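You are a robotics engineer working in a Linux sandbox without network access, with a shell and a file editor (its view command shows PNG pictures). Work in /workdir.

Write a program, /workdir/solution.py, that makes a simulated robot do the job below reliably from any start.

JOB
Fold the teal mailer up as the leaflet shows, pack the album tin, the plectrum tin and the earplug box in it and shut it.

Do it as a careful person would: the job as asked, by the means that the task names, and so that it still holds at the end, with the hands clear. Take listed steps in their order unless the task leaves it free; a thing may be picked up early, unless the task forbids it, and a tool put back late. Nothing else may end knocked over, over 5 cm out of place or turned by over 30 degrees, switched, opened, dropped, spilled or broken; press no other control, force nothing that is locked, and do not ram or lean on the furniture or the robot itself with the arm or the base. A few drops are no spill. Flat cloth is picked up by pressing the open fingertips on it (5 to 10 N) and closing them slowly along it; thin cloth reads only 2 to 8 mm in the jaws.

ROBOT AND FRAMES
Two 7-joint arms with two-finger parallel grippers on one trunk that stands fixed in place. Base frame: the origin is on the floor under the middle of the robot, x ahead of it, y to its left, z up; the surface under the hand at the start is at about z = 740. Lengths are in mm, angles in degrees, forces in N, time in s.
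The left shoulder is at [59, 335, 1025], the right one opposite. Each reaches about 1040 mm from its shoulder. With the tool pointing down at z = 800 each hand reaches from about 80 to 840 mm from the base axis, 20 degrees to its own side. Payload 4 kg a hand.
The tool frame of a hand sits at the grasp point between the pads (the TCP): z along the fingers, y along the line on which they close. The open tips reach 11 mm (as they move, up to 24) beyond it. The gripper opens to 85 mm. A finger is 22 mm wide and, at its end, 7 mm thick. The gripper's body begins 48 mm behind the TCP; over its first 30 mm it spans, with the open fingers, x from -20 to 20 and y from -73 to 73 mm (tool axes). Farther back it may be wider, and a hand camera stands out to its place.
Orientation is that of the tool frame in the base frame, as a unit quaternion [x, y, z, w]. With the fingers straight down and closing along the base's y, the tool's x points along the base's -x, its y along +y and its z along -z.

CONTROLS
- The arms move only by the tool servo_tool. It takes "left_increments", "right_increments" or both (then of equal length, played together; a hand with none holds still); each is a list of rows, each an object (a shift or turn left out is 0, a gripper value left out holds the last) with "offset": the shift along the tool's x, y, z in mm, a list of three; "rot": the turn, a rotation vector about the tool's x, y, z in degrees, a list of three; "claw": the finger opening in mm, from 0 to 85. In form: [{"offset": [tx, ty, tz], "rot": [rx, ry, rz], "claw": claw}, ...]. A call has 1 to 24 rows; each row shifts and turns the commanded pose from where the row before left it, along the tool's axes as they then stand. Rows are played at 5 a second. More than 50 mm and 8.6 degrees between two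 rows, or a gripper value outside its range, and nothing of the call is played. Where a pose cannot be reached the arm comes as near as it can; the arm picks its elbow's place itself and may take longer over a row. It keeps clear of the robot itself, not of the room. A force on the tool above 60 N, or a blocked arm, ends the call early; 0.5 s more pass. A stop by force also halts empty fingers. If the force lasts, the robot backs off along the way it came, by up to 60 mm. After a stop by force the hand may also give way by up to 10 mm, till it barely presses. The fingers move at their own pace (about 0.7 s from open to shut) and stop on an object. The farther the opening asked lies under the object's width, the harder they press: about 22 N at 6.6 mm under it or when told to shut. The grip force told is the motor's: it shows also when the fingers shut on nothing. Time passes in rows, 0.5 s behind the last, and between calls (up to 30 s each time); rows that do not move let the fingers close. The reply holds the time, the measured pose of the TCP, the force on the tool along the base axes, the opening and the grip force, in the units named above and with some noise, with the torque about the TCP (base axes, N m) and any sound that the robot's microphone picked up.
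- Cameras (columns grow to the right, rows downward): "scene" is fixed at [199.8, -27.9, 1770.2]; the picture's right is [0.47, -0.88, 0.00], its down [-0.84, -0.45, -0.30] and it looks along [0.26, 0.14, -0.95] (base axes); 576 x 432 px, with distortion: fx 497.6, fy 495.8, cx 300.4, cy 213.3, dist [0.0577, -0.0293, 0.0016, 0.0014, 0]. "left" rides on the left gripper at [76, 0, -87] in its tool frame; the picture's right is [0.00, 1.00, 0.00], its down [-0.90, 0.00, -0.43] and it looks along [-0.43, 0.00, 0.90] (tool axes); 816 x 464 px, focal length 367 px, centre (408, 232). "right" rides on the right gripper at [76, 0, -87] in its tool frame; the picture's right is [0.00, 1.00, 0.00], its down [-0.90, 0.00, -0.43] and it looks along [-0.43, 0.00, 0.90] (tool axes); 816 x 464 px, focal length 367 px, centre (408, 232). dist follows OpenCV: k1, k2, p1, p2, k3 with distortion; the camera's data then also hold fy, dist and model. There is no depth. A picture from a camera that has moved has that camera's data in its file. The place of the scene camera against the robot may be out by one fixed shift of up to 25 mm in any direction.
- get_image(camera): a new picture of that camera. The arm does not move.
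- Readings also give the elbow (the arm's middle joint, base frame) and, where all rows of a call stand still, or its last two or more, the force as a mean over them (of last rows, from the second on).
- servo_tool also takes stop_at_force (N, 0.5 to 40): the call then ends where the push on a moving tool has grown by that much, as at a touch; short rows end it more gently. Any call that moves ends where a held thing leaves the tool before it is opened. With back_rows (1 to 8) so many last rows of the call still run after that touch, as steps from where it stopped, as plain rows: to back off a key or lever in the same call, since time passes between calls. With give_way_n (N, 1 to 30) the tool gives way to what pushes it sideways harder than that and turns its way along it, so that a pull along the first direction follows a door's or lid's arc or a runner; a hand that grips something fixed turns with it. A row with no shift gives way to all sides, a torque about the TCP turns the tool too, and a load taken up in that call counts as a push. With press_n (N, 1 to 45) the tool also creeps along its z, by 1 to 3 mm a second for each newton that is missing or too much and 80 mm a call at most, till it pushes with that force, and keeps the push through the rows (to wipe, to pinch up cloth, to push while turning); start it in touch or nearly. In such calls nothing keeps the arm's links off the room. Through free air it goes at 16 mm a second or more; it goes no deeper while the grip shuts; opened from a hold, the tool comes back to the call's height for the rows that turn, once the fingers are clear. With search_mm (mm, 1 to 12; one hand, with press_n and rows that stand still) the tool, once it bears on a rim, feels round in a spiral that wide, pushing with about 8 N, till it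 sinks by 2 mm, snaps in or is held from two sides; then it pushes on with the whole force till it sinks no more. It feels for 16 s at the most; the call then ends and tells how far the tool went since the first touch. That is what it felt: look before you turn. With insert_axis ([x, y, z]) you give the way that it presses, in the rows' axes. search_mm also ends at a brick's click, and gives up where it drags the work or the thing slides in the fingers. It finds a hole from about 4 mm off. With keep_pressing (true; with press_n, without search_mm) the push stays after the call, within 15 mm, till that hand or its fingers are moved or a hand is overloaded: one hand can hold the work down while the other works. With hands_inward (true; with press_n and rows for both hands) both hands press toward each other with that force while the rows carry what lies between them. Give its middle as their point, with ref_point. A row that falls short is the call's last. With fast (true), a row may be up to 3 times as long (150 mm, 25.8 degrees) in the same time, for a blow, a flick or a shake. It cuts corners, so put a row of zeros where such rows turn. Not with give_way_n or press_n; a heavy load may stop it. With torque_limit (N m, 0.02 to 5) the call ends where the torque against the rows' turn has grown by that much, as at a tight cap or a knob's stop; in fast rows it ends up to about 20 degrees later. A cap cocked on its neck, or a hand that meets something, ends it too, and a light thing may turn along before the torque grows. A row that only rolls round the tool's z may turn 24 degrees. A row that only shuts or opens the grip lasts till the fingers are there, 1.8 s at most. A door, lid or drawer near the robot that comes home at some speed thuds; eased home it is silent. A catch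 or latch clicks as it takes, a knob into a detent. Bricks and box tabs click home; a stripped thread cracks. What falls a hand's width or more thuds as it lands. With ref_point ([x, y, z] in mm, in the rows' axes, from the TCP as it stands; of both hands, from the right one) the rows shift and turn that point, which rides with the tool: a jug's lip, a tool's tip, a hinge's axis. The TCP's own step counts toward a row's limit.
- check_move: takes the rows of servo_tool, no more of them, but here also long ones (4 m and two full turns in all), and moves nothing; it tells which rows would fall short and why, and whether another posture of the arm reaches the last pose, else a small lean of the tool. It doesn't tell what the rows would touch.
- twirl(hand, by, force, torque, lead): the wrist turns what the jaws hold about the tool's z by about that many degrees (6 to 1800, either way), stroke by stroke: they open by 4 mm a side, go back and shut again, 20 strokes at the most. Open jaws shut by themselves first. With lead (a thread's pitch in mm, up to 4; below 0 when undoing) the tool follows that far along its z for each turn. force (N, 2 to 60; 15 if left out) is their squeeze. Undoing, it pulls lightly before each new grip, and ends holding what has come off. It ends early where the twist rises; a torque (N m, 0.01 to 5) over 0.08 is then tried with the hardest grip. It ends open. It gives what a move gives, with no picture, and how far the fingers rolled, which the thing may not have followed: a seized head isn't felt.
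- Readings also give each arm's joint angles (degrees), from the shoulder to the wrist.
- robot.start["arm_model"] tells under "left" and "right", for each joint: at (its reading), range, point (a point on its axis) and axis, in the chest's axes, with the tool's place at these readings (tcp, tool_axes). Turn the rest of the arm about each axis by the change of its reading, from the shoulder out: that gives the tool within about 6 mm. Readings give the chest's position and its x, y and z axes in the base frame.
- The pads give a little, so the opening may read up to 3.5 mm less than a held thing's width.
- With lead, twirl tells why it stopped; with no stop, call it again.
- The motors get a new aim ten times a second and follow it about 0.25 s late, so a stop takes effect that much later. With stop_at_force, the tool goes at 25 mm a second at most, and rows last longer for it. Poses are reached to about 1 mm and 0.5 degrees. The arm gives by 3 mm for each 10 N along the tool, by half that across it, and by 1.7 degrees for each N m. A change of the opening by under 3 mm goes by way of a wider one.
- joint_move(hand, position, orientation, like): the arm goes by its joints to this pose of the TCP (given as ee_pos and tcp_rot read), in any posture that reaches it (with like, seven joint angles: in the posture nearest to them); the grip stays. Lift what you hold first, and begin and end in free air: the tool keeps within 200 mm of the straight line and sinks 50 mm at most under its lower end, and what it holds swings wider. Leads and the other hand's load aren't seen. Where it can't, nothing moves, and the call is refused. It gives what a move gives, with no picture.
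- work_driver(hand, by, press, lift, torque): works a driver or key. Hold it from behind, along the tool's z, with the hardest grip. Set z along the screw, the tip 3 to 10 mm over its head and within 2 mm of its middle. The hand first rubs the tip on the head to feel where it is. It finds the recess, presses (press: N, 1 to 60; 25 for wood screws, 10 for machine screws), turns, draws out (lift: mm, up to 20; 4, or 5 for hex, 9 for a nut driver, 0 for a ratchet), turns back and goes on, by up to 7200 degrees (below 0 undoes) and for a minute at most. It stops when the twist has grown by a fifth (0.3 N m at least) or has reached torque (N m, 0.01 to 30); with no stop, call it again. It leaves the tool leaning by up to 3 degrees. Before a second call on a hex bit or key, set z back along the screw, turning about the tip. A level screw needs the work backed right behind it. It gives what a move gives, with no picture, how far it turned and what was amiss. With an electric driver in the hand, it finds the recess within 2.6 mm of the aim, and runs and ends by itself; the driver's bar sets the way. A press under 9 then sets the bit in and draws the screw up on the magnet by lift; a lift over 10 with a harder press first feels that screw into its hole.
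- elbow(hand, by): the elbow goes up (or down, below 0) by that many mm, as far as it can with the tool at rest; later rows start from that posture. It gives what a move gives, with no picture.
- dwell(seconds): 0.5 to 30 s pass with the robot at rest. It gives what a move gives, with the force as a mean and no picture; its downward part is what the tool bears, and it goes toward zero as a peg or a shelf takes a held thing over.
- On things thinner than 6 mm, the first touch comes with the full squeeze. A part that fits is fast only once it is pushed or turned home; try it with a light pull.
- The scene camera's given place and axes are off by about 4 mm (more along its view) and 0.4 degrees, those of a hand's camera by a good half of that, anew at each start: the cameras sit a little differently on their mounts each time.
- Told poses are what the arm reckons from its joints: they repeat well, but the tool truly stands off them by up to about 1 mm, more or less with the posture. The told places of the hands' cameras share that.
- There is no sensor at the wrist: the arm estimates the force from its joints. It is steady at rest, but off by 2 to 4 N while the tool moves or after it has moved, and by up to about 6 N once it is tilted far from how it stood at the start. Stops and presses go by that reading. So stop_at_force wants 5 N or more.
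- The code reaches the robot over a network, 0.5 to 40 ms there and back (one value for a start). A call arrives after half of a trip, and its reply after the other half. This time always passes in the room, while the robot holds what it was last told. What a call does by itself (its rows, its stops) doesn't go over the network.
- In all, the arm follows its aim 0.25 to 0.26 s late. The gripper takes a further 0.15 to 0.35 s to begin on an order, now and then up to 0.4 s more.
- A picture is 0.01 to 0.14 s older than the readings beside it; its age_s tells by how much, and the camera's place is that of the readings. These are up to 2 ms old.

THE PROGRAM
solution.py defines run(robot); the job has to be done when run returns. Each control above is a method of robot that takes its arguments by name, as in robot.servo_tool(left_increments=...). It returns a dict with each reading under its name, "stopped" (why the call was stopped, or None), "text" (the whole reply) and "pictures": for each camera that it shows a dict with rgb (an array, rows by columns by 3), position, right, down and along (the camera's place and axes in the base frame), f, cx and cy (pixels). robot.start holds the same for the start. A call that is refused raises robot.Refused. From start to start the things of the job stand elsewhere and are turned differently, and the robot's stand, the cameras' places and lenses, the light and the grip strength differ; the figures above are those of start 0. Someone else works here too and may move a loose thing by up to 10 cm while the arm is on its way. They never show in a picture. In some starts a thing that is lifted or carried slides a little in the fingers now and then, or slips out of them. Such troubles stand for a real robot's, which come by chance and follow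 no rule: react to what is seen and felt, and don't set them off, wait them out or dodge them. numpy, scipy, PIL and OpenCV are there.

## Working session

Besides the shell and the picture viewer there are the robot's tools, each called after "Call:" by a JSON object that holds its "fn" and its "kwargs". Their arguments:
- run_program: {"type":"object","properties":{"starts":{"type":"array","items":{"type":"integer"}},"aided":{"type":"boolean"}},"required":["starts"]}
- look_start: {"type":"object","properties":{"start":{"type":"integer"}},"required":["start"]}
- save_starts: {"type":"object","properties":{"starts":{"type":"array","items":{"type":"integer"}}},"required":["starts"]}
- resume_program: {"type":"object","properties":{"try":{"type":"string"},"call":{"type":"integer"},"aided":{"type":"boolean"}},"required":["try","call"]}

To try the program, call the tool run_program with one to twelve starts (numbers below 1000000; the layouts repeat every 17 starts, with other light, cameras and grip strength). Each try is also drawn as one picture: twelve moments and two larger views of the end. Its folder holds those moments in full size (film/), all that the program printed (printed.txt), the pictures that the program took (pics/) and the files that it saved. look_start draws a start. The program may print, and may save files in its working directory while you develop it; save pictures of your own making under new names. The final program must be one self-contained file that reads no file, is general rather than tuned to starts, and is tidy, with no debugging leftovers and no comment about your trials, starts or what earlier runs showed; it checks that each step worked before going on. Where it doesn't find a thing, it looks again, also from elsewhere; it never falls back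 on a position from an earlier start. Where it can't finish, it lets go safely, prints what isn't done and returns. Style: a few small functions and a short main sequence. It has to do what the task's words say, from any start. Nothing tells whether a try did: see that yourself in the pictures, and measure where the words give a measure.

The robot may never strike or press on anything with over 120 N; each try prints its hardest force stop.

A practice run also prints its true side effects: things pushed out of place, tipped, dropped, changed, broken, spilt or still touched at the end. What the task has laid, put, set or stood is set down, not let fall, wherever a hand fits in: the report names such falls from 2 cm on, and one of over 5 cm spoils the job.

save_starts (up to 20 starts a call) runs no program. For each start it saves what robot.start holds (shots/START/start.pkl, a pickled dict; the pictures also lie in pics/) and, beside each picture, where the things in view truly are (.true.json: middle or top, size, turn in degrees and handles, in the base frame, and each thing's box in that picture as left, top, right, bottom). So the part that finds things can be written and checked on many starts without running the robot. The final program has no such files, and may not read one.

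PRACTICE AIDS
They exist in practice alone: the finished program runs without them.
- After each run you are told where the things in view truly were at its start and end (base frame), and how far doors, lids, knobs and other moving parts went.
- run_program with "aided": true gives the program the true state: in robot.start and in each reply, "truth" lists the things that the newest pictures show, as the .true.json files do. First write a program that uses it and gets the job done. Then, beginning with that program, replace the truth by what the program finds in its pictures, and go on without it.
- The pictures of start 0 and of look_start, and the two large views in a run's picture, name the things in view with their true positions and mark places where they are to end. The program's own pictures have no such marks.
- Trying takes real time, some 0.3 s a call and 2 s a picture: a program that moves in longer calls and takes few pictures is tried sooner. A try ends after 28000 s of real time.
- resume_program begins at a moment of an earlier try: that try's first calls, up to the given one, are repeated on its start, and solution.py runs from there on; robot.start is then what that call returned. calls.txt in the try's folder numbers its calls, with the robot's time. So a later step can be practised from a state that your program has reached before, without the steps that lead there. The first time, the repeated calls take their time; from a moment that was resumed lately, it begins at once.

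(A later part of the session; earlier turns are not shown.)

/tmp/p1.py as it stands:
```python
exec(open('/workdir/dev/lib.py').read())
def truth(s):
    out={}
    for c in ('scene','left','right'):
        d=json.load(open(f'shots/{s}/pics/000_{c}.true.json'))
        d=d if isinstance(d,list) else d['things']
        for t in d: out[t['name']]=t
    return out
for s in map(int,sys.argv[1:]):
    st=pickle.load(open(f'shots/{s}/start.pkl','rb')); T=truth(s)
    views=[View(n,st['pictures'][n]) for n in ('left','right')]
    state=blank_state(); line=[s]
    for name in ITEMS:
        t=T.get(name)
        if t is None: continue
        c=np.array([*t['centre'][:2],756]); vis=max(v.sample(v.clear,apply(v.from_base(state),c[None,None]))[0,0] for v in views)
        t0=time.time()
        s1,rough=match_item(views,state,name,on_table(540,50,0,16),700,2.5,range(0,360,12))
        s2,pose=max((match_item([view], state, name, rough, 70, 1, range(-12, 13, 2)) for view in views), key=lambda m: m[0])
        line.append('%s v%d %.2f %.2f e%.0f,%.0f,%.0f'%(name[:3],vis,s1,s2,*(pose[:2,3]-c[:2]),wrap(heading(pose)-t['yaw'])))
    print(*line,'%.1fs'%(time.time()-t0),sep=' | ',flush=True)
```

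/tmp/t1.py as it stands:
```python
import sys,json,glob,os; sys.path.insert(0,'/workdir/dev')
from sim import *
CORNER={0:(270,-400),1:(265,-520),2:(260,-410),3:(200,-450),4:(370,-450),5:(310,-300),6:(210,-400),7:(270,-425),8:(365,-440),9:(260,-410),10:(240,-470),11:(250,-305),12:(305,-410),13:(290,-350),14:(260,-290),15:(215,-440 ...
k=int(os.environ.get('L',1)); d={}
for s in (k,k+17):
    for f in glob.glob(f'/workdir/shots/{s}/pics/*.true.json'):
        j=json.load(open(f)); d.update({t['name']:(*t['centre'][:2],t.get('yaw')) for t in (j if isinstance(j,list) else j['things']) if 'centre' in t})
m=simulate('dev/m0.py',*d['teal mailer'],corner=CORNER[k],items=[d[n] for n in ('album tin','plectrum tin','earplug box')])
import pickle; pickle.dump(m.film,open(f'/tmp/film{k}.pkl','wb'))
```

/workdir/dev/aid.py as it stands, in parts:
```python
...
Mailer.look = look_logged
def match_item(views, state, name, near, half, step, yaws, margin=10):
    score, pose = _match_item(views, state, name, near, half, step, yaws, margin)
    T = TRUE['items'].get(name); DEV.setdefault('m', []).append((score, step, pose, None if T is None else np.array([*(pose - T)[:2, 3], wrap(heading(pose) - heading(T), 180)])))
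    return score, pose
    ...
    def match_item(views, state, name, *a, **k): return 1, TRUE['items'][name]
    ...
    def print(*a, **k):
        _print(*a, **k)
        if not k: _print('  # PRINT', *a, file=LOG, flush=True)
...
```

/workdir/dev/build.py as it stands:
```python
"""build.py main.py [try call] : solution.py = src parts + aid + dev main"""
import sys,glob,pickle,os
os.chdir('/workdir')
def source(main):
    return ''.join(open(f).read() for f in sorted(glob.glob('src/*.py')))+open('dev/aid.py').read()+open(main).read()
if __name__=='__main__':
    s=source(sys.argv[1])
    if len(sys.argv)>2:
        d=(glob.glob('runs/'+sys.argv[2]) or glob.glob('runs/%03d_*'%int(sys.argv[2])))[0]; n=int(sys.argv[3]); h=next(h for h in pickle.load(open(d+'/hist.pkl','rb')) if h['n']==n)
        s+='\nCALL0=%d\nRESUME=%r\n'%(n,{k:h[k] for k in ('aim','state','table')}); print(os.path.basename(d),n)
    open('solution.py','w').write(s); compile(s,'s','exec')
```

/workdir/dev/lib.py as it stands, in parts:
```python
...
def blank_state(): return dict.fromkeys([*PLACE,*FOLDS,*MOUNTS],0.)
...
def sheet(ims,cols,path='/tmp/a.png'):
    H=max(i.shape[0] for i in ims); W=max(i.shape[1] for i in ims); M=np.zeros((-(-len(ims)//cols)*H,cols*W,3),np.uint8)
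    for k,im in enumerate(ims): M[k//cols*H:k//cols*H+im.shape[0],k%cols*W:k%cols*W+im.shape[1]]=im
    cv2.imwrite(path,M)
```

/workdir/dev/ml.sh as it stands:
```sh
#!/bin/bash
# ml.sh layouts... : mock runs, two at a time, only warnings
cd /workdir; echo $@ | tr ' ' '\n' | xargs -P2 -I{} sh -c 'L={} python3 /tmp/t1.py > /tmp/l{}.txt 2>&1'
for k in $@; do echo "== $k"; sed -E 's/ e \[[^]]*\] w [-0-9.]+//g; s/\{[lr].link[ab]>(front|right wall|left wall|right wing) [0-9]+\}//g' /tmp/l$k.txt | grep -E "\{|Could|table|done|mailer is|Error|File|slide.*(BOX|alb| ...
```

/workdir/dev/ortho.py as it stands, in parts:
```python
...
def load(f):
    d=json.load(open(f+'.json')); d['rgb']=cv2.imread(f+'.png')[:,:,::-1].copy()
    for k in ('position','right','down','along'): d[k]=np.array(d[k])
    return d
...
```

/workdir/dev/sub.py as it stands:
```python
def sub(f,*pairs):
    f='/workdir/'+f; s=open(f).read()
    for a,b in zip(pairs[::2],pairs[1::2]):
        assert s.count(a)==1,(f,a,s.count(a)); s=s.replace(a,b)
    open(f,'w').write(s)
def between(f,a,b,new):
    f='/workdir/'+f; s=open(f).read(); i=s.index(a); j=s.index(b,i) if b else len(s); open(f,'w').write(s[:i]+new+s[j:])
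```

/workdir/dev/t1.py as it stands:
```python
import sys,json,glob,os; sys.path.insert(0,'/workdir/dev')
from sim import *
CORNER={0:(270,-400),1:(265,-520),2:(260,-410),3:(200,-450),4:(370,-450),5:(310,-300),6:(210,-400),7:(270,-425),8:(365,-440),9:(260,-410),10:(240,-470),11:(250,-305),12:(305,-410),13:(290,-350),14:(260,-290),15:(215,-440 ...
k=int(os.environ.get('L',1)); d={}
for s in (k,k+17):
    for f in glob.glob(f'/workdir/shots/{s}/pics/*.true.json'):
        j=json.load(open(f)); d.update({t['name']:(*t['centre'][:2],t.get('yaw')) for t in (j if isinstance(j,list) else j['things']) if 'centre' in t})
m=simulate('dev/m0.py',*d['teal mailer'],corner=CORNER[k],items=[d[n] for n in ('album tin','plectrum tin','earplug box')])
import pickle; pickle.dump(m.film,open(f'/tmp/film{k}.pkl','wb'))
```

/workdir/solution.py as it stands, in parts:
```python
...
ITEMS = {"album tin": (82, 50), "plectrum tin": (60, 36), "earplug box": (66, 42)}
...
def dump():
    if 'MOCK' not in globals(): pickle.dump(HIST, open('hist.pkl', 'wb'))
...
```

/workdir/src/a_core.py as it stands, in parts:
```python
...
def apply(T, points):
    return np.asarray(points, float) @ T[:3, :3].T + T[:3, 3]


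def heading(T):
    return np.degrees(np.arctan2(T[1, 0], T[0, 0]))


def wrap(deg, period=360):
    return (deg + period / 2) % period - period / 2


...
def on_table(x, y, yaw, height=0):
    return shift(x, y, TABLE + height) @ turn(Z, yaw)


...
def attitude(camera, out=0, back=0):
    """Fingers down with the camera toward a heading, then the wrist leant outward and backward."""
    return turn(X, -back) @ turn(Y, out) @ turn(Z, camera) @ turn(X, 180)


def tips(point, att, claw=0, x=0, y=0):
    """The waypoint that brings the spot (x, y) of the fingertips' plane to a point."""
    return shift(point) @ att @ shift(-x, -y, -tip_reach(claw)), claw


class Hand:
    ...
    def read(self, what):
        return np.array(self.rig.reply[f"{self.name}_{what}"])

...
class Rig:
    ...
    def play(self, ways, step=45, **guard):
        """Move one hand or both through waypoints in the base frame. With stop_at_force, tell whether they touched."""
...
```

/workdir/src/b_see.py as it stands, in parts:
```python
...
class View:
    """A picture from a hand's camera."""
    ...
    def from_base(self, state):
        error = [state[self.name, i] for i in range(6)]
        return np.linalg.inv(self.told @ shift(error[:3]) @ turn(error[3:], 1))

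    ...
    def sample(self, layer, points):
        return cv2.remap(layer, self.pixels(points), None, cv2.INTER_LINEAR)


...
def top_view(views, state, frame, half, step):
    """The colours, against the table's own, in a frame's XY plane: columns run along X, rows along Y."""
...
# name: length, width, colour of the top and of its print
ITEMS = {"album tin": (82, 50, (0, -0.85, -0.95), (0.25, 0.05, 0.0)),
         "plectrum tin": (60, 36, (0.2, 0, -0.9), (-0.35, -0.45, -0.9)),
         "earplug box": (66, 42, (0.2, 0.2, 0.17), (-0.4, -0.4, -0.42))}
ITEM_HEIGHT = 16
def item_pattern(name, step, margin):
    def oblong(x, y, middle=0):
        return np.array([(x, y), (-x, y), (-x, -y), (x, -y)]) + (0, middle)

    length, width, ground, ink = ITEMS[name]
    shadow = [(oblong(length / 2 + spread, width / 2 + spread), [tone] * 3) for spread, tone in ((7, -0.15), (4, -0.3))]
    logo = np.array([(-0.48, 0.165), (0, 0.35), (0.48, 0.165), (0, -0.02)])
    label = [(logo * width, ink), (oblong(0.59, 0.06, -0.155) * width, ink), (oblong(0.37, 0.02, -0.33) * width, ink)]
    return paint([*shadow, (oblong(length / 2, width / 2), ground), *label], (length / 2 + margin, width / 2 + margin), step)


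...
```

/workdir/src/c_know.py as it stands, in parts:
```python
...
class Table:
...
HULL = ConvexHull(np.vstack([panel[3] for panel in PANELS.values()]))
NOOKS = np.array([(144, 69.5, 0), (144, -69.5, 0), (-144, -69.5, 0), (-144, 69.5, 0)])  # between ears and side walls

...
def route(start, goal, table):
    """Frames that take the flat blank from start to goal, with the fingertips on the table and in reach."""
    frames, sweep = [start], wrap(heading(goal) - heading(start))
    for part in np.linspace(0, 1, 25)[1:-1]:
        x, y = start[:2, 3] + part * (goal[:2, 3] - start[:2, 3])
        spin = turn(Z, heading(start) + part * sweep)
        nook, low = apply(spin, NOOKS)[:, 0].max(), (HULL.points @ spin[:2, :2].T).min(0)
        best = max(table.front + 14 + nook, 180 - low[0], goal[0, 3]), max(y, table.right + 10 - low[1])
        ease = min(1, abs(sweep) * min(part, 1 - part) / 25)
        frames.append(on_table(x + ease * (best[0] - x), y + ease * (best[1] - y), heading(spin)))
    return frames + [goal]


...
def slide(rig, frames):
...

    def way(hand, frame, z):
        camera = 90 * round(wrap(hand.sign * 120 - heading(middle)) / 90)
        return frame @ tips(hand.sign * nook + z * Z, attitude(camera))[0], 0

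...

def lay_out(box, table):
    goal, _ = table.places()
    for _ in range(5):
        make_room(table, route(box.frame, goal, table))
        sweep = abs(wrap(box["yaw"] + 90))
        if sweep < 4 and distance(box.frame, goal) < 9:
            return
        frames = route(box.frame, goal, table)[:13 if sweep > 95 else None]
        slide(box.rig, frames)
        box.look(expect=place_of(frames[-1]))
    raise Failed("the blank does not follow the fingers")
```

```bash
cd /workdir && (python3 /tmp/p1.py $(seq 4 18) > /tmp/o1 & python3 /tmp/p1.py $(seq 19 33) 35 52 69 > /tmp/o2; wait; cat /tmp/o1 /tmp/o2)
cat > /tmp/p2.py <<'E'
exec(open('/tmp/p1.py').read().split('for s in map')[0])
ims=[]
name=sys.argv[1]; name=[n for n in ITEMS if n.startswith(name)][0]
for s in [*range(34),35,52,69]:
    st=pickle.load(open(f'shots/{s}/start.pkl','rb')); T=truth(s); t=T.get(name)
    if t is None: continue
    state=blank_state()
    for n in ('left','right'):
        v=View(n,st['pictures'][n]); c=np.array([*t['centre'][:2],756])
        if v.sample(v.clear,apply(v.from_base(state),c[None,None]))[0,0]>.9:
            v.tone=np.float32(st['pictures'][n]['rgb'])
            im=top_view([v],state,on_table(*c[:2],t['yaw'],16),60,.75)[::-1,:,::-1].clip(0,255).astype(np.uint8).copy()
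            cv2.putText(im,str(s),(2,14),0,.5,(0,0,255),1); ims.append(im); break
sheet(ims,9)
E
python3 /tmp/p2.py ear
```

```text
4 | alb v1 0.89 0.90 e-2,0,-1 | ple v1 0.90 0.89 e-2,-1,0 | ear v1 0.65 0.65 e-1,3,1 | 2.4s
5 | alb v1 0.86 0.85 e-1,4,-1 | ple v1 0.89 0.87 e-3,3,-1 | ear v0 0.39 0.36 e-2,-0,0 | 2.3s
6 | alb v0 0.41 0.40 e85,294,33 | ple v1 0.91 0.85 e-3,-1,0 | ear v1 0.64 0.65 e0,-0,0 | 2.4s
7 | alb v1 0.83 0.85 e3,-3,-1 | ple v1 0.86 0.85 e1,-3,1 | ear v1 0.61 0.63 e-0,-4,1 | 2.4s
8 | alb v1 0.81 0.85 e1,-4,1 | ple v1 0.84 0.86 e-0,-4,1 | ear v1 0.69 0.67 e0,1,-1 | 2.5s
9 | alb v0 0.40 0.29 e4,-1,-177 | ple v0 0.41 0.34 e126,-692,-71 | ear v1 0.46 0.45 e2,1,0 | 2.5s
10 | alb v0 0.33 0.27 e102,-666,178 | ple v1 0.79 0.86 e-0,-1,0 | ear v0 0.28 0.24 e541,-34,-81 | 2.5s
11 | alb v1 0.78 0.81 e-2,6,0 | ple v0 0.41 0.36 e-95,-774,176 | ear v1 0.60 0.60 e-1,-3,0 | 2.5s
12 | alb v1 0.88 0.92 e-2,2,0 | ple v1 0.83 0.84 e-2,2,1 | ear v1 0.41 0.48 e0,2,1 | 2.5s
13 | alb v1 0.44 0.43 e10,-2,-179 | ple v1 0.86 0.88 e-3,4,1 | ear v0 0.29 0.22 e-4,-15,-92 | 2.6s
14 | alb v0 0.47 0.22 e138,266,14 | ple v1 0.85 0.87 e-3,2,0 | ear v1 0.68 0.69 e2,-0,-2 | 3.1s
15 | alb v1 0.93 0.91 e-2,-2,-0 | ple v0 0.49 0.40 e295,-112,139 | ear v1 0.54 0.54 e2,1,2 | 2.9s
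16 | alb v1 0.83 0.84 e-1,-2,0 | ple v1 0.88 0.82 e-4,-4,1 | ear v1 0.62 0.63 e1,-2,1 | 2.4s
17 | alb v1 0.43 0.40 e18,-5,-105 | ple v1 0.74 0.77 e-1,-0,-2 | ear v1 0.39 0.43 e1,2,2 | 2.4s
18 | alb v1 0.84 0.85 e-0,-2,-0 | ple v1 0.81 0.84 e-4,-2,-1 | ear v1 0.67 0.69 e-1,-2,0 | 2.7s
19 | alb v1 0.50 0.52 e3,1,0 | ple v1 0.73 0.72 e1,0,1 | ear v1 0.58 0.54 e-1,3,-2 | 2.4s
20 | alb v0 0.37 0.34 e165,357,-62 | ple v1 0.73 0.73 e-2,1,0 | ear v1 0.66 0.71 e-3,-1,1 | 2.3s
21 | alb v1 0.89 0.92 e3,4,1 | ple v1 0.88 0.90 e3,4,2 | ear v1 0.56 0.57 e-3,2,1 | 2.4s
22 | alb v1 0.84 0.83 e-3,3,-1 | ple v1 0.88 0.88 e-4,3,1 | ear v1 0.61 0.68 e-2,0,0 | 2.4s
23 | alb v0 0.40 0.32 e6,-3,-3 | ple v1 0.77 0.79 e1,-4,-2 | ear v1 0.65 0.68 e2,3,0 | 2.5s
24 | alb v1 0.89 0.87 e-1,0,-1 | ple v1 0.90 0.90 e-0,2,1 | ear v1 0.62 0.68 e2,2,1 | 2.5s
25 | alb v1 0.88 0.89 e0,-2,1 | ple v1 0.89 0.84 e-4,-7,1 | ear v1 0.70 0.65 e-5,-5,-1 | 2.5s
26 | alb v0 0.36 0.30 e527,-625,-103 | ple v0 0.39 0.31 e234,-600,21 | ear v0 0.31 0.28 e555,-130,-144 | 2.8s
27 | alb v0 0.35 0.36 e125,335,-156 | ple v1 0.78 0.81 e-2,-1,-4 | ear v0 0.31 0.27 e541,-34,-81 | 2.6s
28 | alb v1 0.61 0.63 e3,1,0 | ple v0 0.45 0.39 e-243,87,116 | ear v1 0.71 0.71 e-0,-0,0 | 2.4s
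29 | alb v1 0.82 0.87 e2,-0,0 | ple v1 0.83 0.84 e-1,0,-1 | ear v0 0.31 0.24 e333,334,-171 | 3.4s
30 | alb v1 0.81 0.82 e-1,-1,-1 | ple v1 0.90 0.89 e-2,2,1 | ear v1 0.68 0.73 e-2,3,0 | 2.6s
31 | ple v1 0.83 0.82 e-4,2,0 | ear v1 0.49 0.52 e2,-2,-2 | 2.8s
32 | alb v1 0.89 0.88 e4,2,-0 | ple v1 0.53 0.49 e9,1,35 | ear v1 0.72 0.68 e4,1,0 | 2.4s
33 | alb v1 0.72 0.76 e1,-2,0 | ple v1 0.86 0.81 e-4,-4,1 | ear v1 0.49 0.51 e3,2,-1 | 2.7s
35 | alb v1 0.88 0.91 e0,-1,-0 | ple v1 0.85 0.77 e-2,1,-1 | ear v1 0.44 0.50 e-1,2,0 | 2.4s
52 | alb v1 0.74 0.75 e2,-4,-0 | ple v1 0.88 0.85 e-3,-3,-1 | ear v1 0.63 0.70 e4,2,0 | 2.4s
69 | alb v1 0.88 0.88 e-2,-4,-0 | ple v1 0.87 0.87 e-6,-2,-1 | ear v1 0.78 0.77 e-2,3,0 | 2.4s
```

View /tmp/a.png

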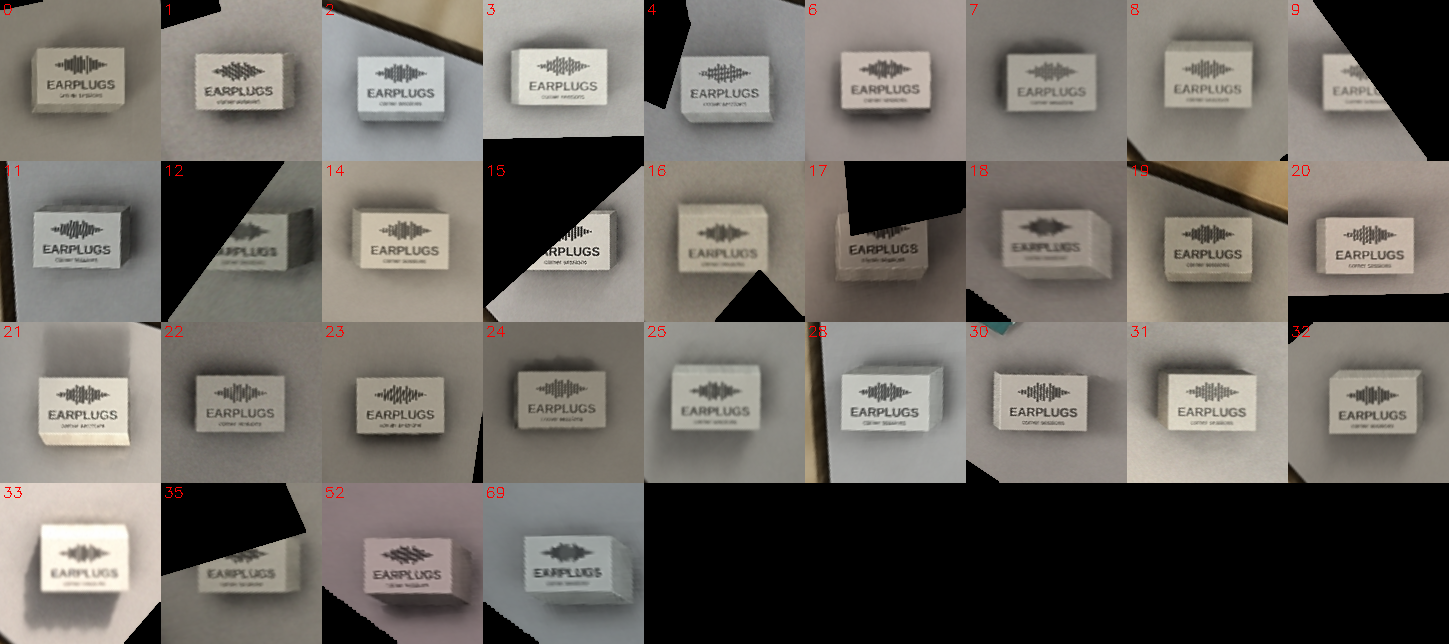

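```bash
cd /workdir && cat > /tmp/p3.py <<'E'
exec(open('/tmp/p1.py').read().split('for s in map')[0])
data={n:[] for n in ITEMS}
for s in [*range(34),35,52,69]:
    st=pickle.load(open(f'shots/{s}/start.pkl','rb')); T=truth(s); state=blank_state()
    for n in ('left','right'):
        v=View(n,st['pictures'][n])
        for name in ITEMS:
            t=T.get(name)
            if t is None: continue
            F=on_table(*t['centre'][:2],t['yaw'],16); L,W=ITEMS[name][:2]
            c=apply(F,[(a*(L/2+8),b*(W/2+8),0) for a in (-1,0,1) for b in (-1,0,1)])
            if v.sample(v.clear,apply(v.from_base(state),c[None])).min()>.9:
                sc,pose=match_item([v],state,name,F,70,1,range(-4,5,1),margin=2)
                data[name].append(top_view([v],state,pose,60,.5))
pickle.dump(data,open('/tmp/tops.pkl','wb'))
ims=[]
for name in ITEMS:
    m=np.median(data[name],0); p=item_pattern(name,.5,10); P=np.zeros_like(m); a,b=(np.array(m.shape[:2])-p.shape[:2])//2; P[a:a+p.shape[0],b:b+p.shape[1]]=p
    print(name,len(data[name]))
    print(' col',m[:,100:141].mean((1,2))[::4].round(2).tolist()); print(' pat',P[:,100:141].mean((1,2))[::4].round(2).tolist())
    ims+=[cv2.resize((np.exp(x)*150).clip(0,255).astype(np.uint8)[::-1,:,::-1],None,fx=1.6,fy=1.6) for x in (m,P)]
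sheet([ims[i] for i in (0,2,4,1,3,5)],3)
E
python3 /tmp/p3.py
```

```text
album tin 18
 col [0.1599999964237213, 0.15000000596046448, 0.15000000596046448, 0.14000000059604645, 0.12999999523162842, 0.11999999731779099, 0.10999999940395355, 0.09000000357627869, 0.05000000074505806, 0.009999999776482582, -0.03999999910593033, -0.09000000357627869, -0.14000000059604645, -0.17000000178813934, -0.20999999344348907, -0.25, -0.2800000011920929, -0.38999998569488525, -0.5299999713897705, -0.5799999833106995, -0.5699999928474426, -0.27000001072883606, -0.10999999940395355, -0.47999998927116394, -0.47999998927116394, -0.11999999731779099, -0.10000000149011612, 0.029999999329447746, -0.3199999928474426, -0.5799999833106995, -0.4099999964237213, -0.05000000074505806, 0.1899999976158142, 0.2199999988079071, 0.20999999344348907, 0.20999999344348907, 0.15000000596046448, -0.09000000357627869, -0.46000000834465027, -0.6000000238418579, -0.6000000238418579, -0.5600000023841858, -0.46000000834465027, -0.3700000047683716, -0.3199999928474426, -0.27000001072883606, -0.20999999344348907, -0.15000000596046448, -0.09000000357627869, -0.05000000074505806, -0.019999999552965164, -0.0, 0.019999999552965164, 0.03999999910593033, 0.05999999865889549, 0.07000000029802322, 0.07000000029802322, 0.07000000029802322, 0.07999999821186066, 0.07999999821186066, 0.09000000357627869]
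 pat [0.0, 0.0, 0.0, 0.0, 0.0, 0.0, 0.0, 0.0, 0.0, 0.0, 0.0, 0.0, 0.0, 0.0, -0.07000000029802322, -0.15000000596046448, -0.30000001192092896, -0.30000001192092896, -0.6000000238418579, -0.6000000238418579, -0.6000000238418579, -0.5199999809265137, 0.03999999910593033, -0.6000000238418579, -0.6000000238418579, 0.09000000357627869, 0.10000000149011612, 0.10000000149011612, -0.5799999833106995, -0.6000000238418579, -0.41999998688697815, -0.07000000029802322, 0.10000000149011612, 0.10000000149011612, 0.10000000149011612, 0.10000000149011612, 0.10000000149011612, 0.019999999552965164, -0.3199999928474426, -0.6000000238418579, -0.6000000238418579, -0.6000000238418579, -0.6000000238418579, -0.30000001192092896, -0.30000001192092896, -0.15000000596046448, -0.09000000357627869, 0.0, 0.0, 0.0, 0.0, 0.0, 0.0, 0.0, 0.0, 0.0, 0.0, 0.0, 0.0, 0.0, 0.0]
plectrum tin 38
 col [0.05000000074505806, 0.05000000074505806, 0.03999999910593033, 0.03999999910593033, 0.029999999329447746, 0.019999999552965164, 0.019999999552965164, 0.009999999776482582, 0.009999999776482582, -0.009999999776482582, -0.019999999552965164, -0.03999999910593033, -0.05999999865889549, -0.09000000357627869, -0.11999999731779099, -0.1599999964237213, -0.20999999344348907, -0.25, -0.28999999165534973, -0.33000001311302185, -0.3499999940395355, -0.25999999046325684, -0.25, -0.25999999046325684, -0.4099999964237213, -0.3700000047683716, -0.28999999165534973, -0.46000000834465027, -0.4699999988079071, -0.25999999046325684, -0.25999999046325684, -0.44999998807907104, -0.6899999976158142, -0.7099999785423279, -0.5799999833106995, -0.3199999928474426, -0.27000001072883606, -0.2800000011920929, -0.25, -0.3100000023841858, -0.3799999952316284, -0.3499999940395355, -0.30000001192092896, -0.25, -0.20999999344348907, -0.17000000178813934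, -0.14000000059604645, -0.10999999940395355, -0.07999999821186066, -0.05000000074505806, -0.029999999329447746, -0.019999999552965164, -0.009999999776482582, 0.0, 0.009999999776482582, 0.019999999552965164, 0.019999999552965164, 0.029999999329447746, 0.03999999910593033, 0.05000000074505806, 0.05000000074505806]
 pat [0.0, 0.0, 0.0, 0.0, 0.0, 0.0, 0.0, 0.0, 0.0, 0.0, 0.0, 0.0, 0.0, 0.0, 0.0, 0.0, 0.0, -0.0, -0.15000000596046448, -0.2199999988079071, -0.30000001192092896, -0.27000001072883606, -0.23000000417232513, -0.23000000417232513, -0.5400000214576721, -0.23000000417232513, -0.3100000023841858, -0.5699999928474426, -0.550000011920929, -0.23000000417232513, -0.30000001192092896, -0.46000000834465027, -0.5699999928474426, -0.5699999928474426, -0.5699999928474426, -0.46000000834465027, -0.28999999165534973, -0.23000000417232513, -0.23000000417232513, -0.25999999046325684, -0.30000001192092896, -0.23999999463558197, -0.15000000596046448, -0.0, 0.0, 0.0, 0.0, 0.0, 0.0, 0.0, 0.0, 0.0, 0.0, 0.0, 0.0, 0.0, 0.0, 0.0, 0.0, 0.0, 0.0]
earplug box 27
 col [0.11999999731779099, 0.10999999940395355, 0.10999999940395355, 0.10999999940395355, 0.10000000149011612, 0.10000000149011612, 0.07999999821186066, 0.07000000029802322, 0.05999999865889549, 0.05000000074505806, 0.019999999552965164, 0.0, -0.009999999776482582, -0.029999999329447746, -0.05999999865889549, -0.07999999821186066, -0.10000000149011612, -0.10999999940395355, -0.12999999523162842, -0.07999999821186066, 0.25999999046325684, 0.3100000023841858, 0.12999999523162842, 0.18000000715255737, 0.3100000023841858, 0.15000000596046448, 0.07000000029802322, 0.07000000029802322, 0.17000000178813934, 0.3199999928474426, 0.30000001192092896, 0.15000000596046448, -0.09000000357627869, -0.23000000417232513, -0.25, -0.23000000417232513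, -0.07000000029802322, 0.1599999964237213, 0.30000001192092896, 0.3100000023841858, 0.27000001072883606, -0.07999999821186066, -0.12999999523162842, -0.12999999523162842, -0.1599999964237213, -0.18000000715255737, -0.10000000149011612, -0.05000000074505806, 0.0, 0.029999999329447746, 0.05999999865889549, 0.07000000029802322, 0.09000000357627869, 0.10000000149011612, 0.10000000149011612, 0.11999999731779099, 0.11999999731779099, 0.12999999523162842, 0.12999999523162842, 0.12999999523162842, 0.12999999523162842]
 pat [0.0, 0.0, 0.0, 0.0, 0.0, 0.0, 0.0, 0.0, 0.0, 0.0, 0.0, 0.0, 0.0, 0.0, 0.0, 0.0, -0.07000000029802322, -0.15000000596046448, -0.30000001192092896, -0.30000001192092896, 0.1899999976158142, 0.1899999976158142, 0.1899999976158142, -0.4000000059604645, 0.1899999976158142, 0.1899999976158142, -0.4000000059604645, -0.4099999964237213, -0.15000000596046448, 0.1899999976158142, 0.05999999865889549, -0.25, -0.4099999964237213, -0.4099999964237213, -0.4099999964237213, -0.4099999964237213, -0.2199999988079071, 0.07999999821186066, 0.1899999976158142, 0.1899999976158142, 0.1899999976158142, -0.30000001192092896, -0.30000001192092896, -0.15000000596046448, -0.09000000357627869, 0.0, 0.0, 0.0, 0.0, 0.0, 0.0, 0.0, 0.0, 0.0, 0.0, 0.0, 0.0, 0.0, 0.0, 0.0, 0.0]
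```

View /tmp/a.png

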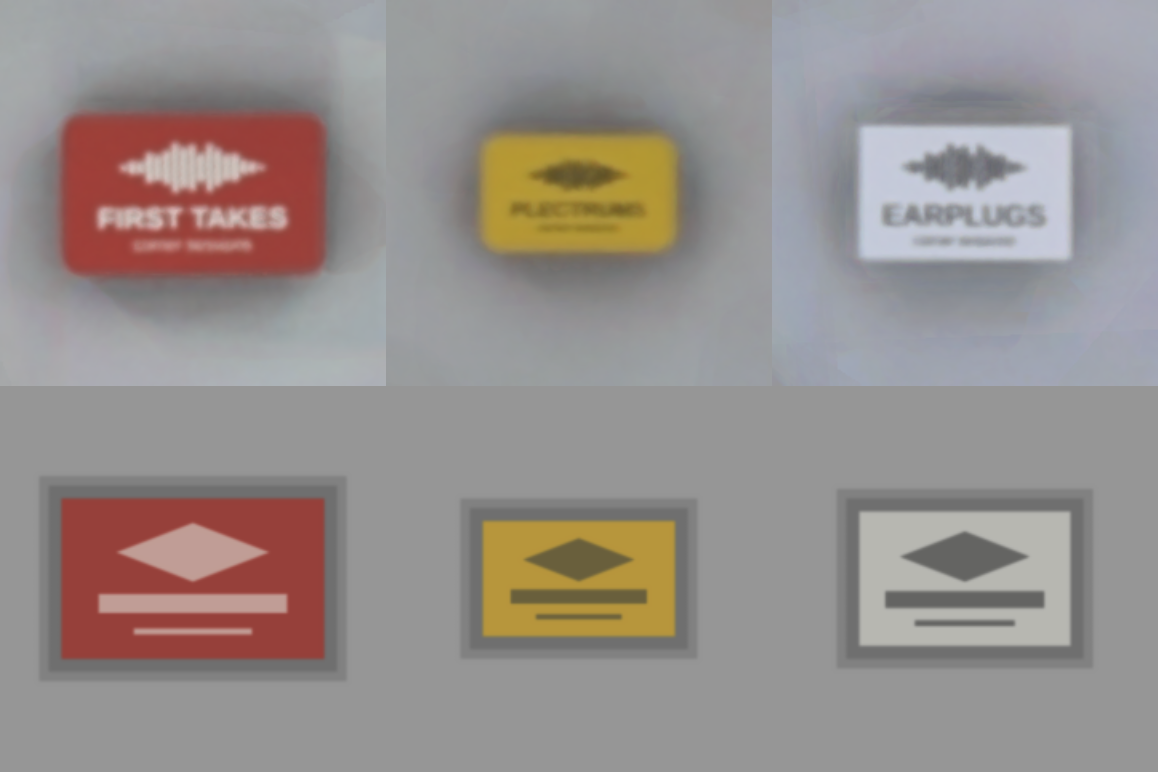

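```bash
cd /workdir && python3 - <<'E'
exec(open('dev/sub.py').read())
sub('src/b_see.py','''    shadow = [(oblong(length / 2 + spread, width / 2 + spread), [tone] * 3) for spread, tone in ((7, -0.15), (4, -0.3))]
''','''    shadow, text = (oblong(length, width), (-0.2, -0.2, -0.2)), np.mean([ground, ink], axis=0)
''','''(oblong(0.59, 0.06, -0.155) * width, ink), (oblong(0.37, 0.02, -0.33) * width, ink)]''','''(oblong(0.59, 0.07, -0.15) * width, text), (oblong(0.37, 0.03, -0.345) * width, text)]''',
'[*shadow, (oblong','[shadow, (oblong','(0.2, 0.2, 0.17), (-0.4, -0.4, -0.42)','(0.22, 0.22, 0.2), (-0.3, -0.3, -0.3)','(0.25, 0.05, 0.0)','(0.3, 0.15, 0.1)','yaws, margin=10)','yaws, margin=7)')
sub('dev/aid.py','yaws, margin=10)','yaws, margin=7)')
E
(python3 /tmp/p1.py $(seq 0 18) > /tmp/o1 & python3 /tmp/p1.py $(seq 19 33) 35 52 69 > /tmp/o2; wait; cat /tmp/o1 /tmp/o2 | cut -d'|' -f1-4)
```

```text
0 | alb v0 0.43 0.44 e1,0,-3 | ple v1 0.88 0.89 e-0,-1,-2 | ear v1 0.81 0.85 e3,-1,0 
1 | alb v1 0.86 0.88 e1,1,-0 | ple v1 0.91 0.87 e-0,-4,1 | ear v1 0.79 0.80 e2,-0,0 
2 | alb v0 0.30 0.25 e53,-764,-116 | ple v1 0.91 0.89 e-4,-2,1 | ear v1 0.76 0.77 e0,3,-4 
3 | alb v1 0.67 0.70 e1,-4,0 | ple v1 0.85 0.86 e-0,-4,0 | ear v1 0.81 0.83 e2,1,-1 
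4 | alb v1 0.86 0.87 e-2,0,-1 | ple v1 0.92 0.89 e-2,-1,0 | ear v1 0.82 0.85 e-2,3,1 
5 | alb v1 0.82 0.82 e-1,4,-1 | ple v1 0.88 0.87 e-3,3,1 | ear v0 0.46 0.46 e540,506,44 
6 | alb v0 0.30 0.27 e55,-732,97 | ple v1 0.92 0.87 e-3,-1,0 | ear v1 0.75 0.79 e-0,-0,0 
7 | alb v1 0.80 0.83 e3,-3,-1 | ple v1 0.83 0.84 e1,-3,1 | ear v1 0.75 0.80 e-0,-4,1 
8 | alb v1 0.79 0.84 e1,-4,1 | ple v1 0.86 0.88 e-0,-4,-1 | ear v1 0.88 0.86 e0,1,1 
9 | alb v0 0.33 0.33 e9,-3,13 | ple v0 0.44 0.34 e127,-691,-71 | ear v1 0.58 0.58 e1,0,0 
10 | alb v0 0.28 0.27 e102,-666,178 | ple v1 0.78 0.86 e-0,-1,0 | ear v0 0.47 0.43 e72,410,97 
11 | alb v1 0.74 0.75 e-2,5,0 | ple v0 0.40 0.15 e-155,357,82 | ear v1 0.73 0.76 e-1,-3,0 
12 | alb v1 0.84 0.88 e-2,2,0 | ple v1 0.83 0.85 e-2,2,1 | ear v1 0.53 0.62 e0,2,1 
13 | alb v1 0.37 0.41 e-4,2,1 | ple v1 0.89 0.88 e-3,3,1 | ear v0 0.51 0.45 e137,435,-30 
14 | alb v0 0.34 0.18 e136,264,12 | ple v1 0.82 0.85 e-3,2,0 | ear v1 0.81 0.84 e1,-1,0 
15 | alb v1 0.90 0.88 e-2,-2,-0 | ple v0 0.40 0.36 e304,-163,135 | ear v1 0.59 0.59 e2,1,2 
16 | alb v1 0.80 0.82 e-1,-3,0 | ple v1 0.89 0.86 e-3,-4,1 | ear v1 0.76 0.78 e-0,-1,1 
17 | alb v1 0.40 0.40 e0,-2,-1 | ple v1 0.75 0.75 e-1,-0,2 | ear v1 0.52 0.48 e-11,83,-112 
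18 | alb v1 0.84 0.82 e-0,-2,-0 | ple v1 0.81 0.85 e-3,-2,-1 | ear v1 0.77 0.79 e-5,-4,0 
19 | alb v1 0.50 0.52 e3,1,0 | ple v1 0.74 0.75 e1,1,1 | ear v1 0.69 0.74 e-1,3,-2 
20 | alb v0 0.29 0.29 e282,-742,90 | ple v1 0.72 0.74 e-2,1,0 | ear v1 0.78 0.85 e-3,-1,1 
21 | alb v1 0.86 0.90 e2,5,1 | ple v1 0.89 0.91 e3,4,2 | ear v1 0.64 0.66 e-3,2,1 
22 | alb v1 0.81 0.81 e-3,3,-1 | ple v1 0.86 0.87 e-3,3,1 | ear v1 0.74 0.81 e-1,-1,0 
23 | alb v0 0.33 0.28 e5,-4,-1 | ple v1 0.78 0.80 e0,-4,-2 | ear v1 0.74 0.78 e2,3,0 
24 | alb v1 0.83 0.82 e-1,0,-1 | ple v1 0.88 0.89 e-0,2,1 | ear v1 0.74 0.79 e1,2,1 
25 | alb v1 0.85 0.87 e-0,-3,-1 | ple v1 0.91 0.88 e-4,-7,1 | ear v1 0.83 0.81 e-6,-4,1 
26 | alb v0 0.34 0.27 e71,-643,-11 | ple v0 0.40 0.30 e235,-598,21 | ear v0 0.48 0.46 e414,440,-54 
27 | alb v0 0.27 0.28 e282,-665,178 | ple v1 0.79 0.86 e-3,-0,0 | ear v0 0.47 0.44 e536,181,-25 
28 | alb v1 0.52 0.58 e3,1,0 | ple v0 0.39 0.31 e-205,340,172 | ear v1 0.83 0.85 e-0,-0,0 
29 | alb v1 0.80 0.86 e2,-0,0 | ple v1 0.84 0.85 e-0,1,-1 | ear v0 0.50 0.44 e314,190,85 
30 | alb v1 0.78 0.80 e-1,0,1 | ple v1 0.92 0.91 e-2,2,1 | ear v1 0.76 0.81 e-2,3,0 
31 | ple v1 0.80 0.79 e-4,1,0 | ear v1 0.64 0.68 e2,-2,0 | 2.2s
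32 | alb v1 0.86 0.85 e2,3,-0 | ple v1 0.50 0.50 e1,5,1 | ear v1 0.86 0.84 e4,1,2 
33 | alb v1 0.73 0.75 e0,-3,0 | ple v1 0.87 0.83 e-5,-3,-1 | ear v1 0.65 0.66 e2,3,1 
35 | alb v1 0.82 0.87 e0,-1,-0 | ple v1 0.86 0.82 e-1,0,1 | ear v1 0.58 0.62 e-0,1,0 
52 | alb v1 0.75 0.74 e2,-4,-0 | ple v1 0.88 0.86 e-1,4,1 | ear v1 0.79 0.86 e4,2,0 
69 | alb v1 0.87 0.86 e-2,-4,-0 | ple v1 0.87 0.86 e-6,-2,-1 | ear v1 0.85 0.88 e-2,3,0 
```

```bash
cd /workdir && python3 - <<'E'
exec(open('dev/sub.py').read())
sub('src/c_know.py','NOOKS = np.array([(144, 69.5, 0), (144, -69.5, 0), (-144, -69.5, 0), (-144, 69.5, 0)])','NOOKS = np.array([(129, 54.5, 0), (129, -54.5, 0), (-129, -54.5, 0), (-129, 54.5, 0)])',
'table.front + 14 + nook','table.front + 32 + nook')
between('src/c_know.py','    def way(hand, frame, z):','def lay_out','''    def way(hand, frame, z, gap):
        att = attitude(90 * round(wrap(hand.sign * 120 - heading(middle)) / 90))
        clear = np.sign(nook) * (abs(apply(att, (11, 7, 0))) + gap)
        return frame @ tips(hand.sign * (nook + clear) + z * Z, att)[0], 0

    descent = (100, 7), (14, 7), (3, 7), (-0.5, 7), (-0.5, 1.5)
    rig.play({hand: [way(hand, frames[0], *point) for point in descent] for hand in rig.hands})
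    rig.play({hand: [way(hand, frame, *descent[-1]) for frame in frames[1:]] for hand in rig.hands}, step=14)
    rig.play({hand: [way(hand, frames[-1], *point) for point in descent[::-1]] for hand in rig.hands})


''')
E
dev/ml.sh 14 5; python3 dev/build.py dev/m0.py
```

```text
== 14
  # table 260.0 -290.0 [[375.0, -5.0], [480.0, 100.0]] mounts [0.0 0.0 0.0 0.0 0.0 0.0 0.0 0.0 0.0 0.0 0.0 0.0] []
17 34s slide L [-140.2 61.2 -0.0] R [140.2 -74.0 -0.0] BOX [381.7 -4.3 -88.2 0.0]
21 45s pin_floor L [-31.5 -19.9 6.3] {!lim left j4 137}
23 49s pry R [-1.0 307.8 7.7] lid=3 flap=3 {!lim right j4 9}
30 67s lift_off L [-29.2 -17.1 63.0] BOX [378.3 -4.0 -89.1 1.1] back=39 lid=6 {!lim left j4 137}
55 137s fold_ear R [55.0 -25.6 15.9] BOX [470.2 101.8 -92.9 0.0] front=82 Rfe=143 {!lim right j4 137}
94 237s fold_ear BOX [474.8 101.0 -92.9 0.0] back=77 {l.folla>left front ear 1} {l.knucklea>left front ear 0}
95 238s fold_ear L [-161.8 15.4 45.5] BOX [472.6 102.0 -92.2 0.0] back=80 Lbe=79 {l.folla>left front ear 0}
116 282s raise_side L [-37.2 -1.5 67.3] BOX [477.9 102.0 -92.0 0.4] Lfe=89 Lbe=89 Lwall=88 Ltop=74 Linner=33  {!near l.camera r.backbox 7}
117 284s raise_side  {!near l.camera r.backbox 7}
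118 287s raise_side L [-233.6 -1.0 173.5] back=80 Lfe=81 Lbe=79 Lwall=46 Ltop=37 Linner=13 {!near l.camera r.backbox 7} 
120 292s roll_side L [-203.3 -10.6 55.9] front=82  {!lim left j7 169}
122 297s roll_side L [-68.4 -12.5 12.9] BOX [480.2 101.5 -92.2 0.6] Lfe=90 Lbe=90 Lwall=90 Ltop=99 Linner=58  {!near l.knuckleb r.knucklea 29} 
131 315s pick L [-329.9 -179.9 32.1] {!lim left j4 141}
132 315s pick L [-330.2 -179.8 8.2] {!lim left j4 142}
133 317s pick L [-330.8 -179.7 3.5] {!lim left j4 142}
134 318s pick L [-330.8 -179.7 73.4] alb [312.0 439.0 77.8] {!lim left j4 138}
166 387s crease_flap L [-37.6 34.6 172.6] back=78 lid=10 flap=96 {!lim left j7 171}
186 451s shut_lid R [5.7 19.0 128.9] BOX [451.7 105.5 -104.0 0.0] back=79 lid=17 flap=94 Lwall=89 alb [440.6 108.3 10.5] ple [431.2 111.1 26.5] ear [432.2 110.0 42.5] {!lim right j6 110} {r.palm>flap 
187 452s shut_lid R [6.8 -9.4 105.2] BOX [455.0 106.7 -106.4 0.1] back=85 lid=40 flap=74 {r.palm>flap 23} {r.linkb>flap 51} {r.linka>flap 48}
188 453s shut_lid R [7.2 -13.8 96.8] BOX [455.2 106.5 -106.3 1.8] back=77 lid=64 flap=46 alb [444.1 108.8 12.5] ple [434.7 111.4 28.8] ear [436.4 110.1 44.7] {r.palm>flap 9} {r.linka>flap 30}
189 461s shut_lid BOX [455.8 105.7 -105.5 0.1] {r.linka>flap 39} {r.palm>flap 3}
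190 462s shut_lid R [7.4 -9.7 111.0] back=91 lid=25 flap=80 {r.palm>flap 13} {r.linka>flap 45}
191 467s shut_lid R [139.1 82.9 265.9] BOX [439.0 109.5 -108.0 0.0] back=78 lid=34 flap=60 alb [432.7 110.5 10.6] ple [423.0 113.5 26.6] ear [424.5 112.1 42.6] {r.palm>flap 8} {r.linka>flap 28}
Could not shut the lid: the lid does not stay shut.
The mailer is folded, packed and shut.
== 5
  # table 310.0 -300.0 [[392.0, -40.0], [480.0, 100.0]] mounts [0.0 0.0 0.0 0.0 0.0 0.0 0.0 0.0 0.0 0.0 0.0 0.0] []
26 52s slide L [140.6 79.2 0.1] R [-136.5 -66.3 0.1] BOX [498.1 -27.2 6.1 0.0]
27 54s slide L [140.3 81.4 0.0] R [-135.7 -65.8 0.0] BOX [472.9 -7.3 -5.9 0.0]
31 68s slide L [-137.0 69.2 0.0] R [140.0 -67.3 0.1] BOX [432.4 -43.4 -73.8 0.0]
32 70s slide L [-135.6 66.7 -0.0] R [140.2 -71.6 -0.0] BOX [396.9 -39.4 -88.2 0.0]
59 143s lift_panel R [-0.1 -91.4 50.0] front=69 {!near l.white r.knucklea 0}
70 174s fold_ear R [55.0 -25.5 15.9] BOX [469.6 101.9 -93.1 0.0] front=82 Rfe=143 {!lim right j4 138}
109 274s fold_ear BOX [474.1 100.9 -93.0 0.0] {l.folla>left front ear 1} {l.knucklea>left front ear 0}
110 276s fold_ear L [-161.8 15.4 45.5] BOX [471.9 102.0 -92.3 0.0] Lbe=79 {l.folla>left front ear 0}
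131 320s raise_side L [-37.1 -1.4 67.3] BOX [477.1 102.0 -92.1 0.4] Lfe=89 Lbe=89 Lwall=88 Ltop=74 Linner=33  {!near l.camera r.backbox 7}
132 322s raise_side  {!near l.camera r.backbox 7}
133 324s raise_side L [-233.6 -1.1 173.5] back=80 Lfe=81 Lbe=79 Lwall=47 Ltop=37 Linner=13 {!near l.camera r.backbox 7} 
135 329s roll_side L [-203.2 -10.6 55.9] front=82  {!lim left j7 169}
137 334s roll_side L [-68.4 -12.4 13.0] BOX [479.4 101.4 -92.3 0.6] Lfe=90 Lbe=90 Lwall=90 Ltop=98 Linner=60  {!near l.knuckleb r.knucklea 29} 
180 424s crease_flap L [-37.6 34.5 172.6] back=78 lid=11 flap=96 {!lim left j7 171}
200 488s shut_lid R [6.0 19.9 128.4] BOX [450.4 106.2 -104.7 0.0] back=79 lid=17 flap=94 Lwall=89 alb [439.3 108.8 10.5] ple [430.3 112.0 26.5] ear [430.6 110.1 42.5] {!lim right j6 111} {r.palm>flap 
201 489s shut_lid R [7.0 -8.0 104.7] BOX [452.6 107.4 -106.6 0.1] back=82 lid=45 flap=70 {r.palm>flap 23} {r.linkb>flap 54} {r.linka>flap 15}
202 490s shut_lid R [7.3 -13.5 96.9] BOX [452.9 107.1 -106.4 1.8] back=76 lid=65 flap=46 ear [434.9 109.9 44.8] {r.linka>flap 26}
203 498s shut_lid flap=47 {r.linka>flap 38} {r.palm>flap 3}
204 500s shut_lid R [7.6 -8.9 111.2] BOX [453.4 106.5 -105.7 0.1] back=91 lid=25 flap=81 {r.palm>flap 13} {r.linka>flap 45}
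205 504s shut_lid R [138.8 82.5 265.9] BOX [439.0 109.4 -108.2 0.0] back=78 lid=34 flap=60 alb [430.6 111.0 10.6] ple [422.1 114.5 26.6] ear [423.0 112.4 42.6] {r.palm>flap 9} {r.linka>flap 29}
Could not shut the lid: the lid does not stay shut.
The mailer is folded, packed and shut.
```

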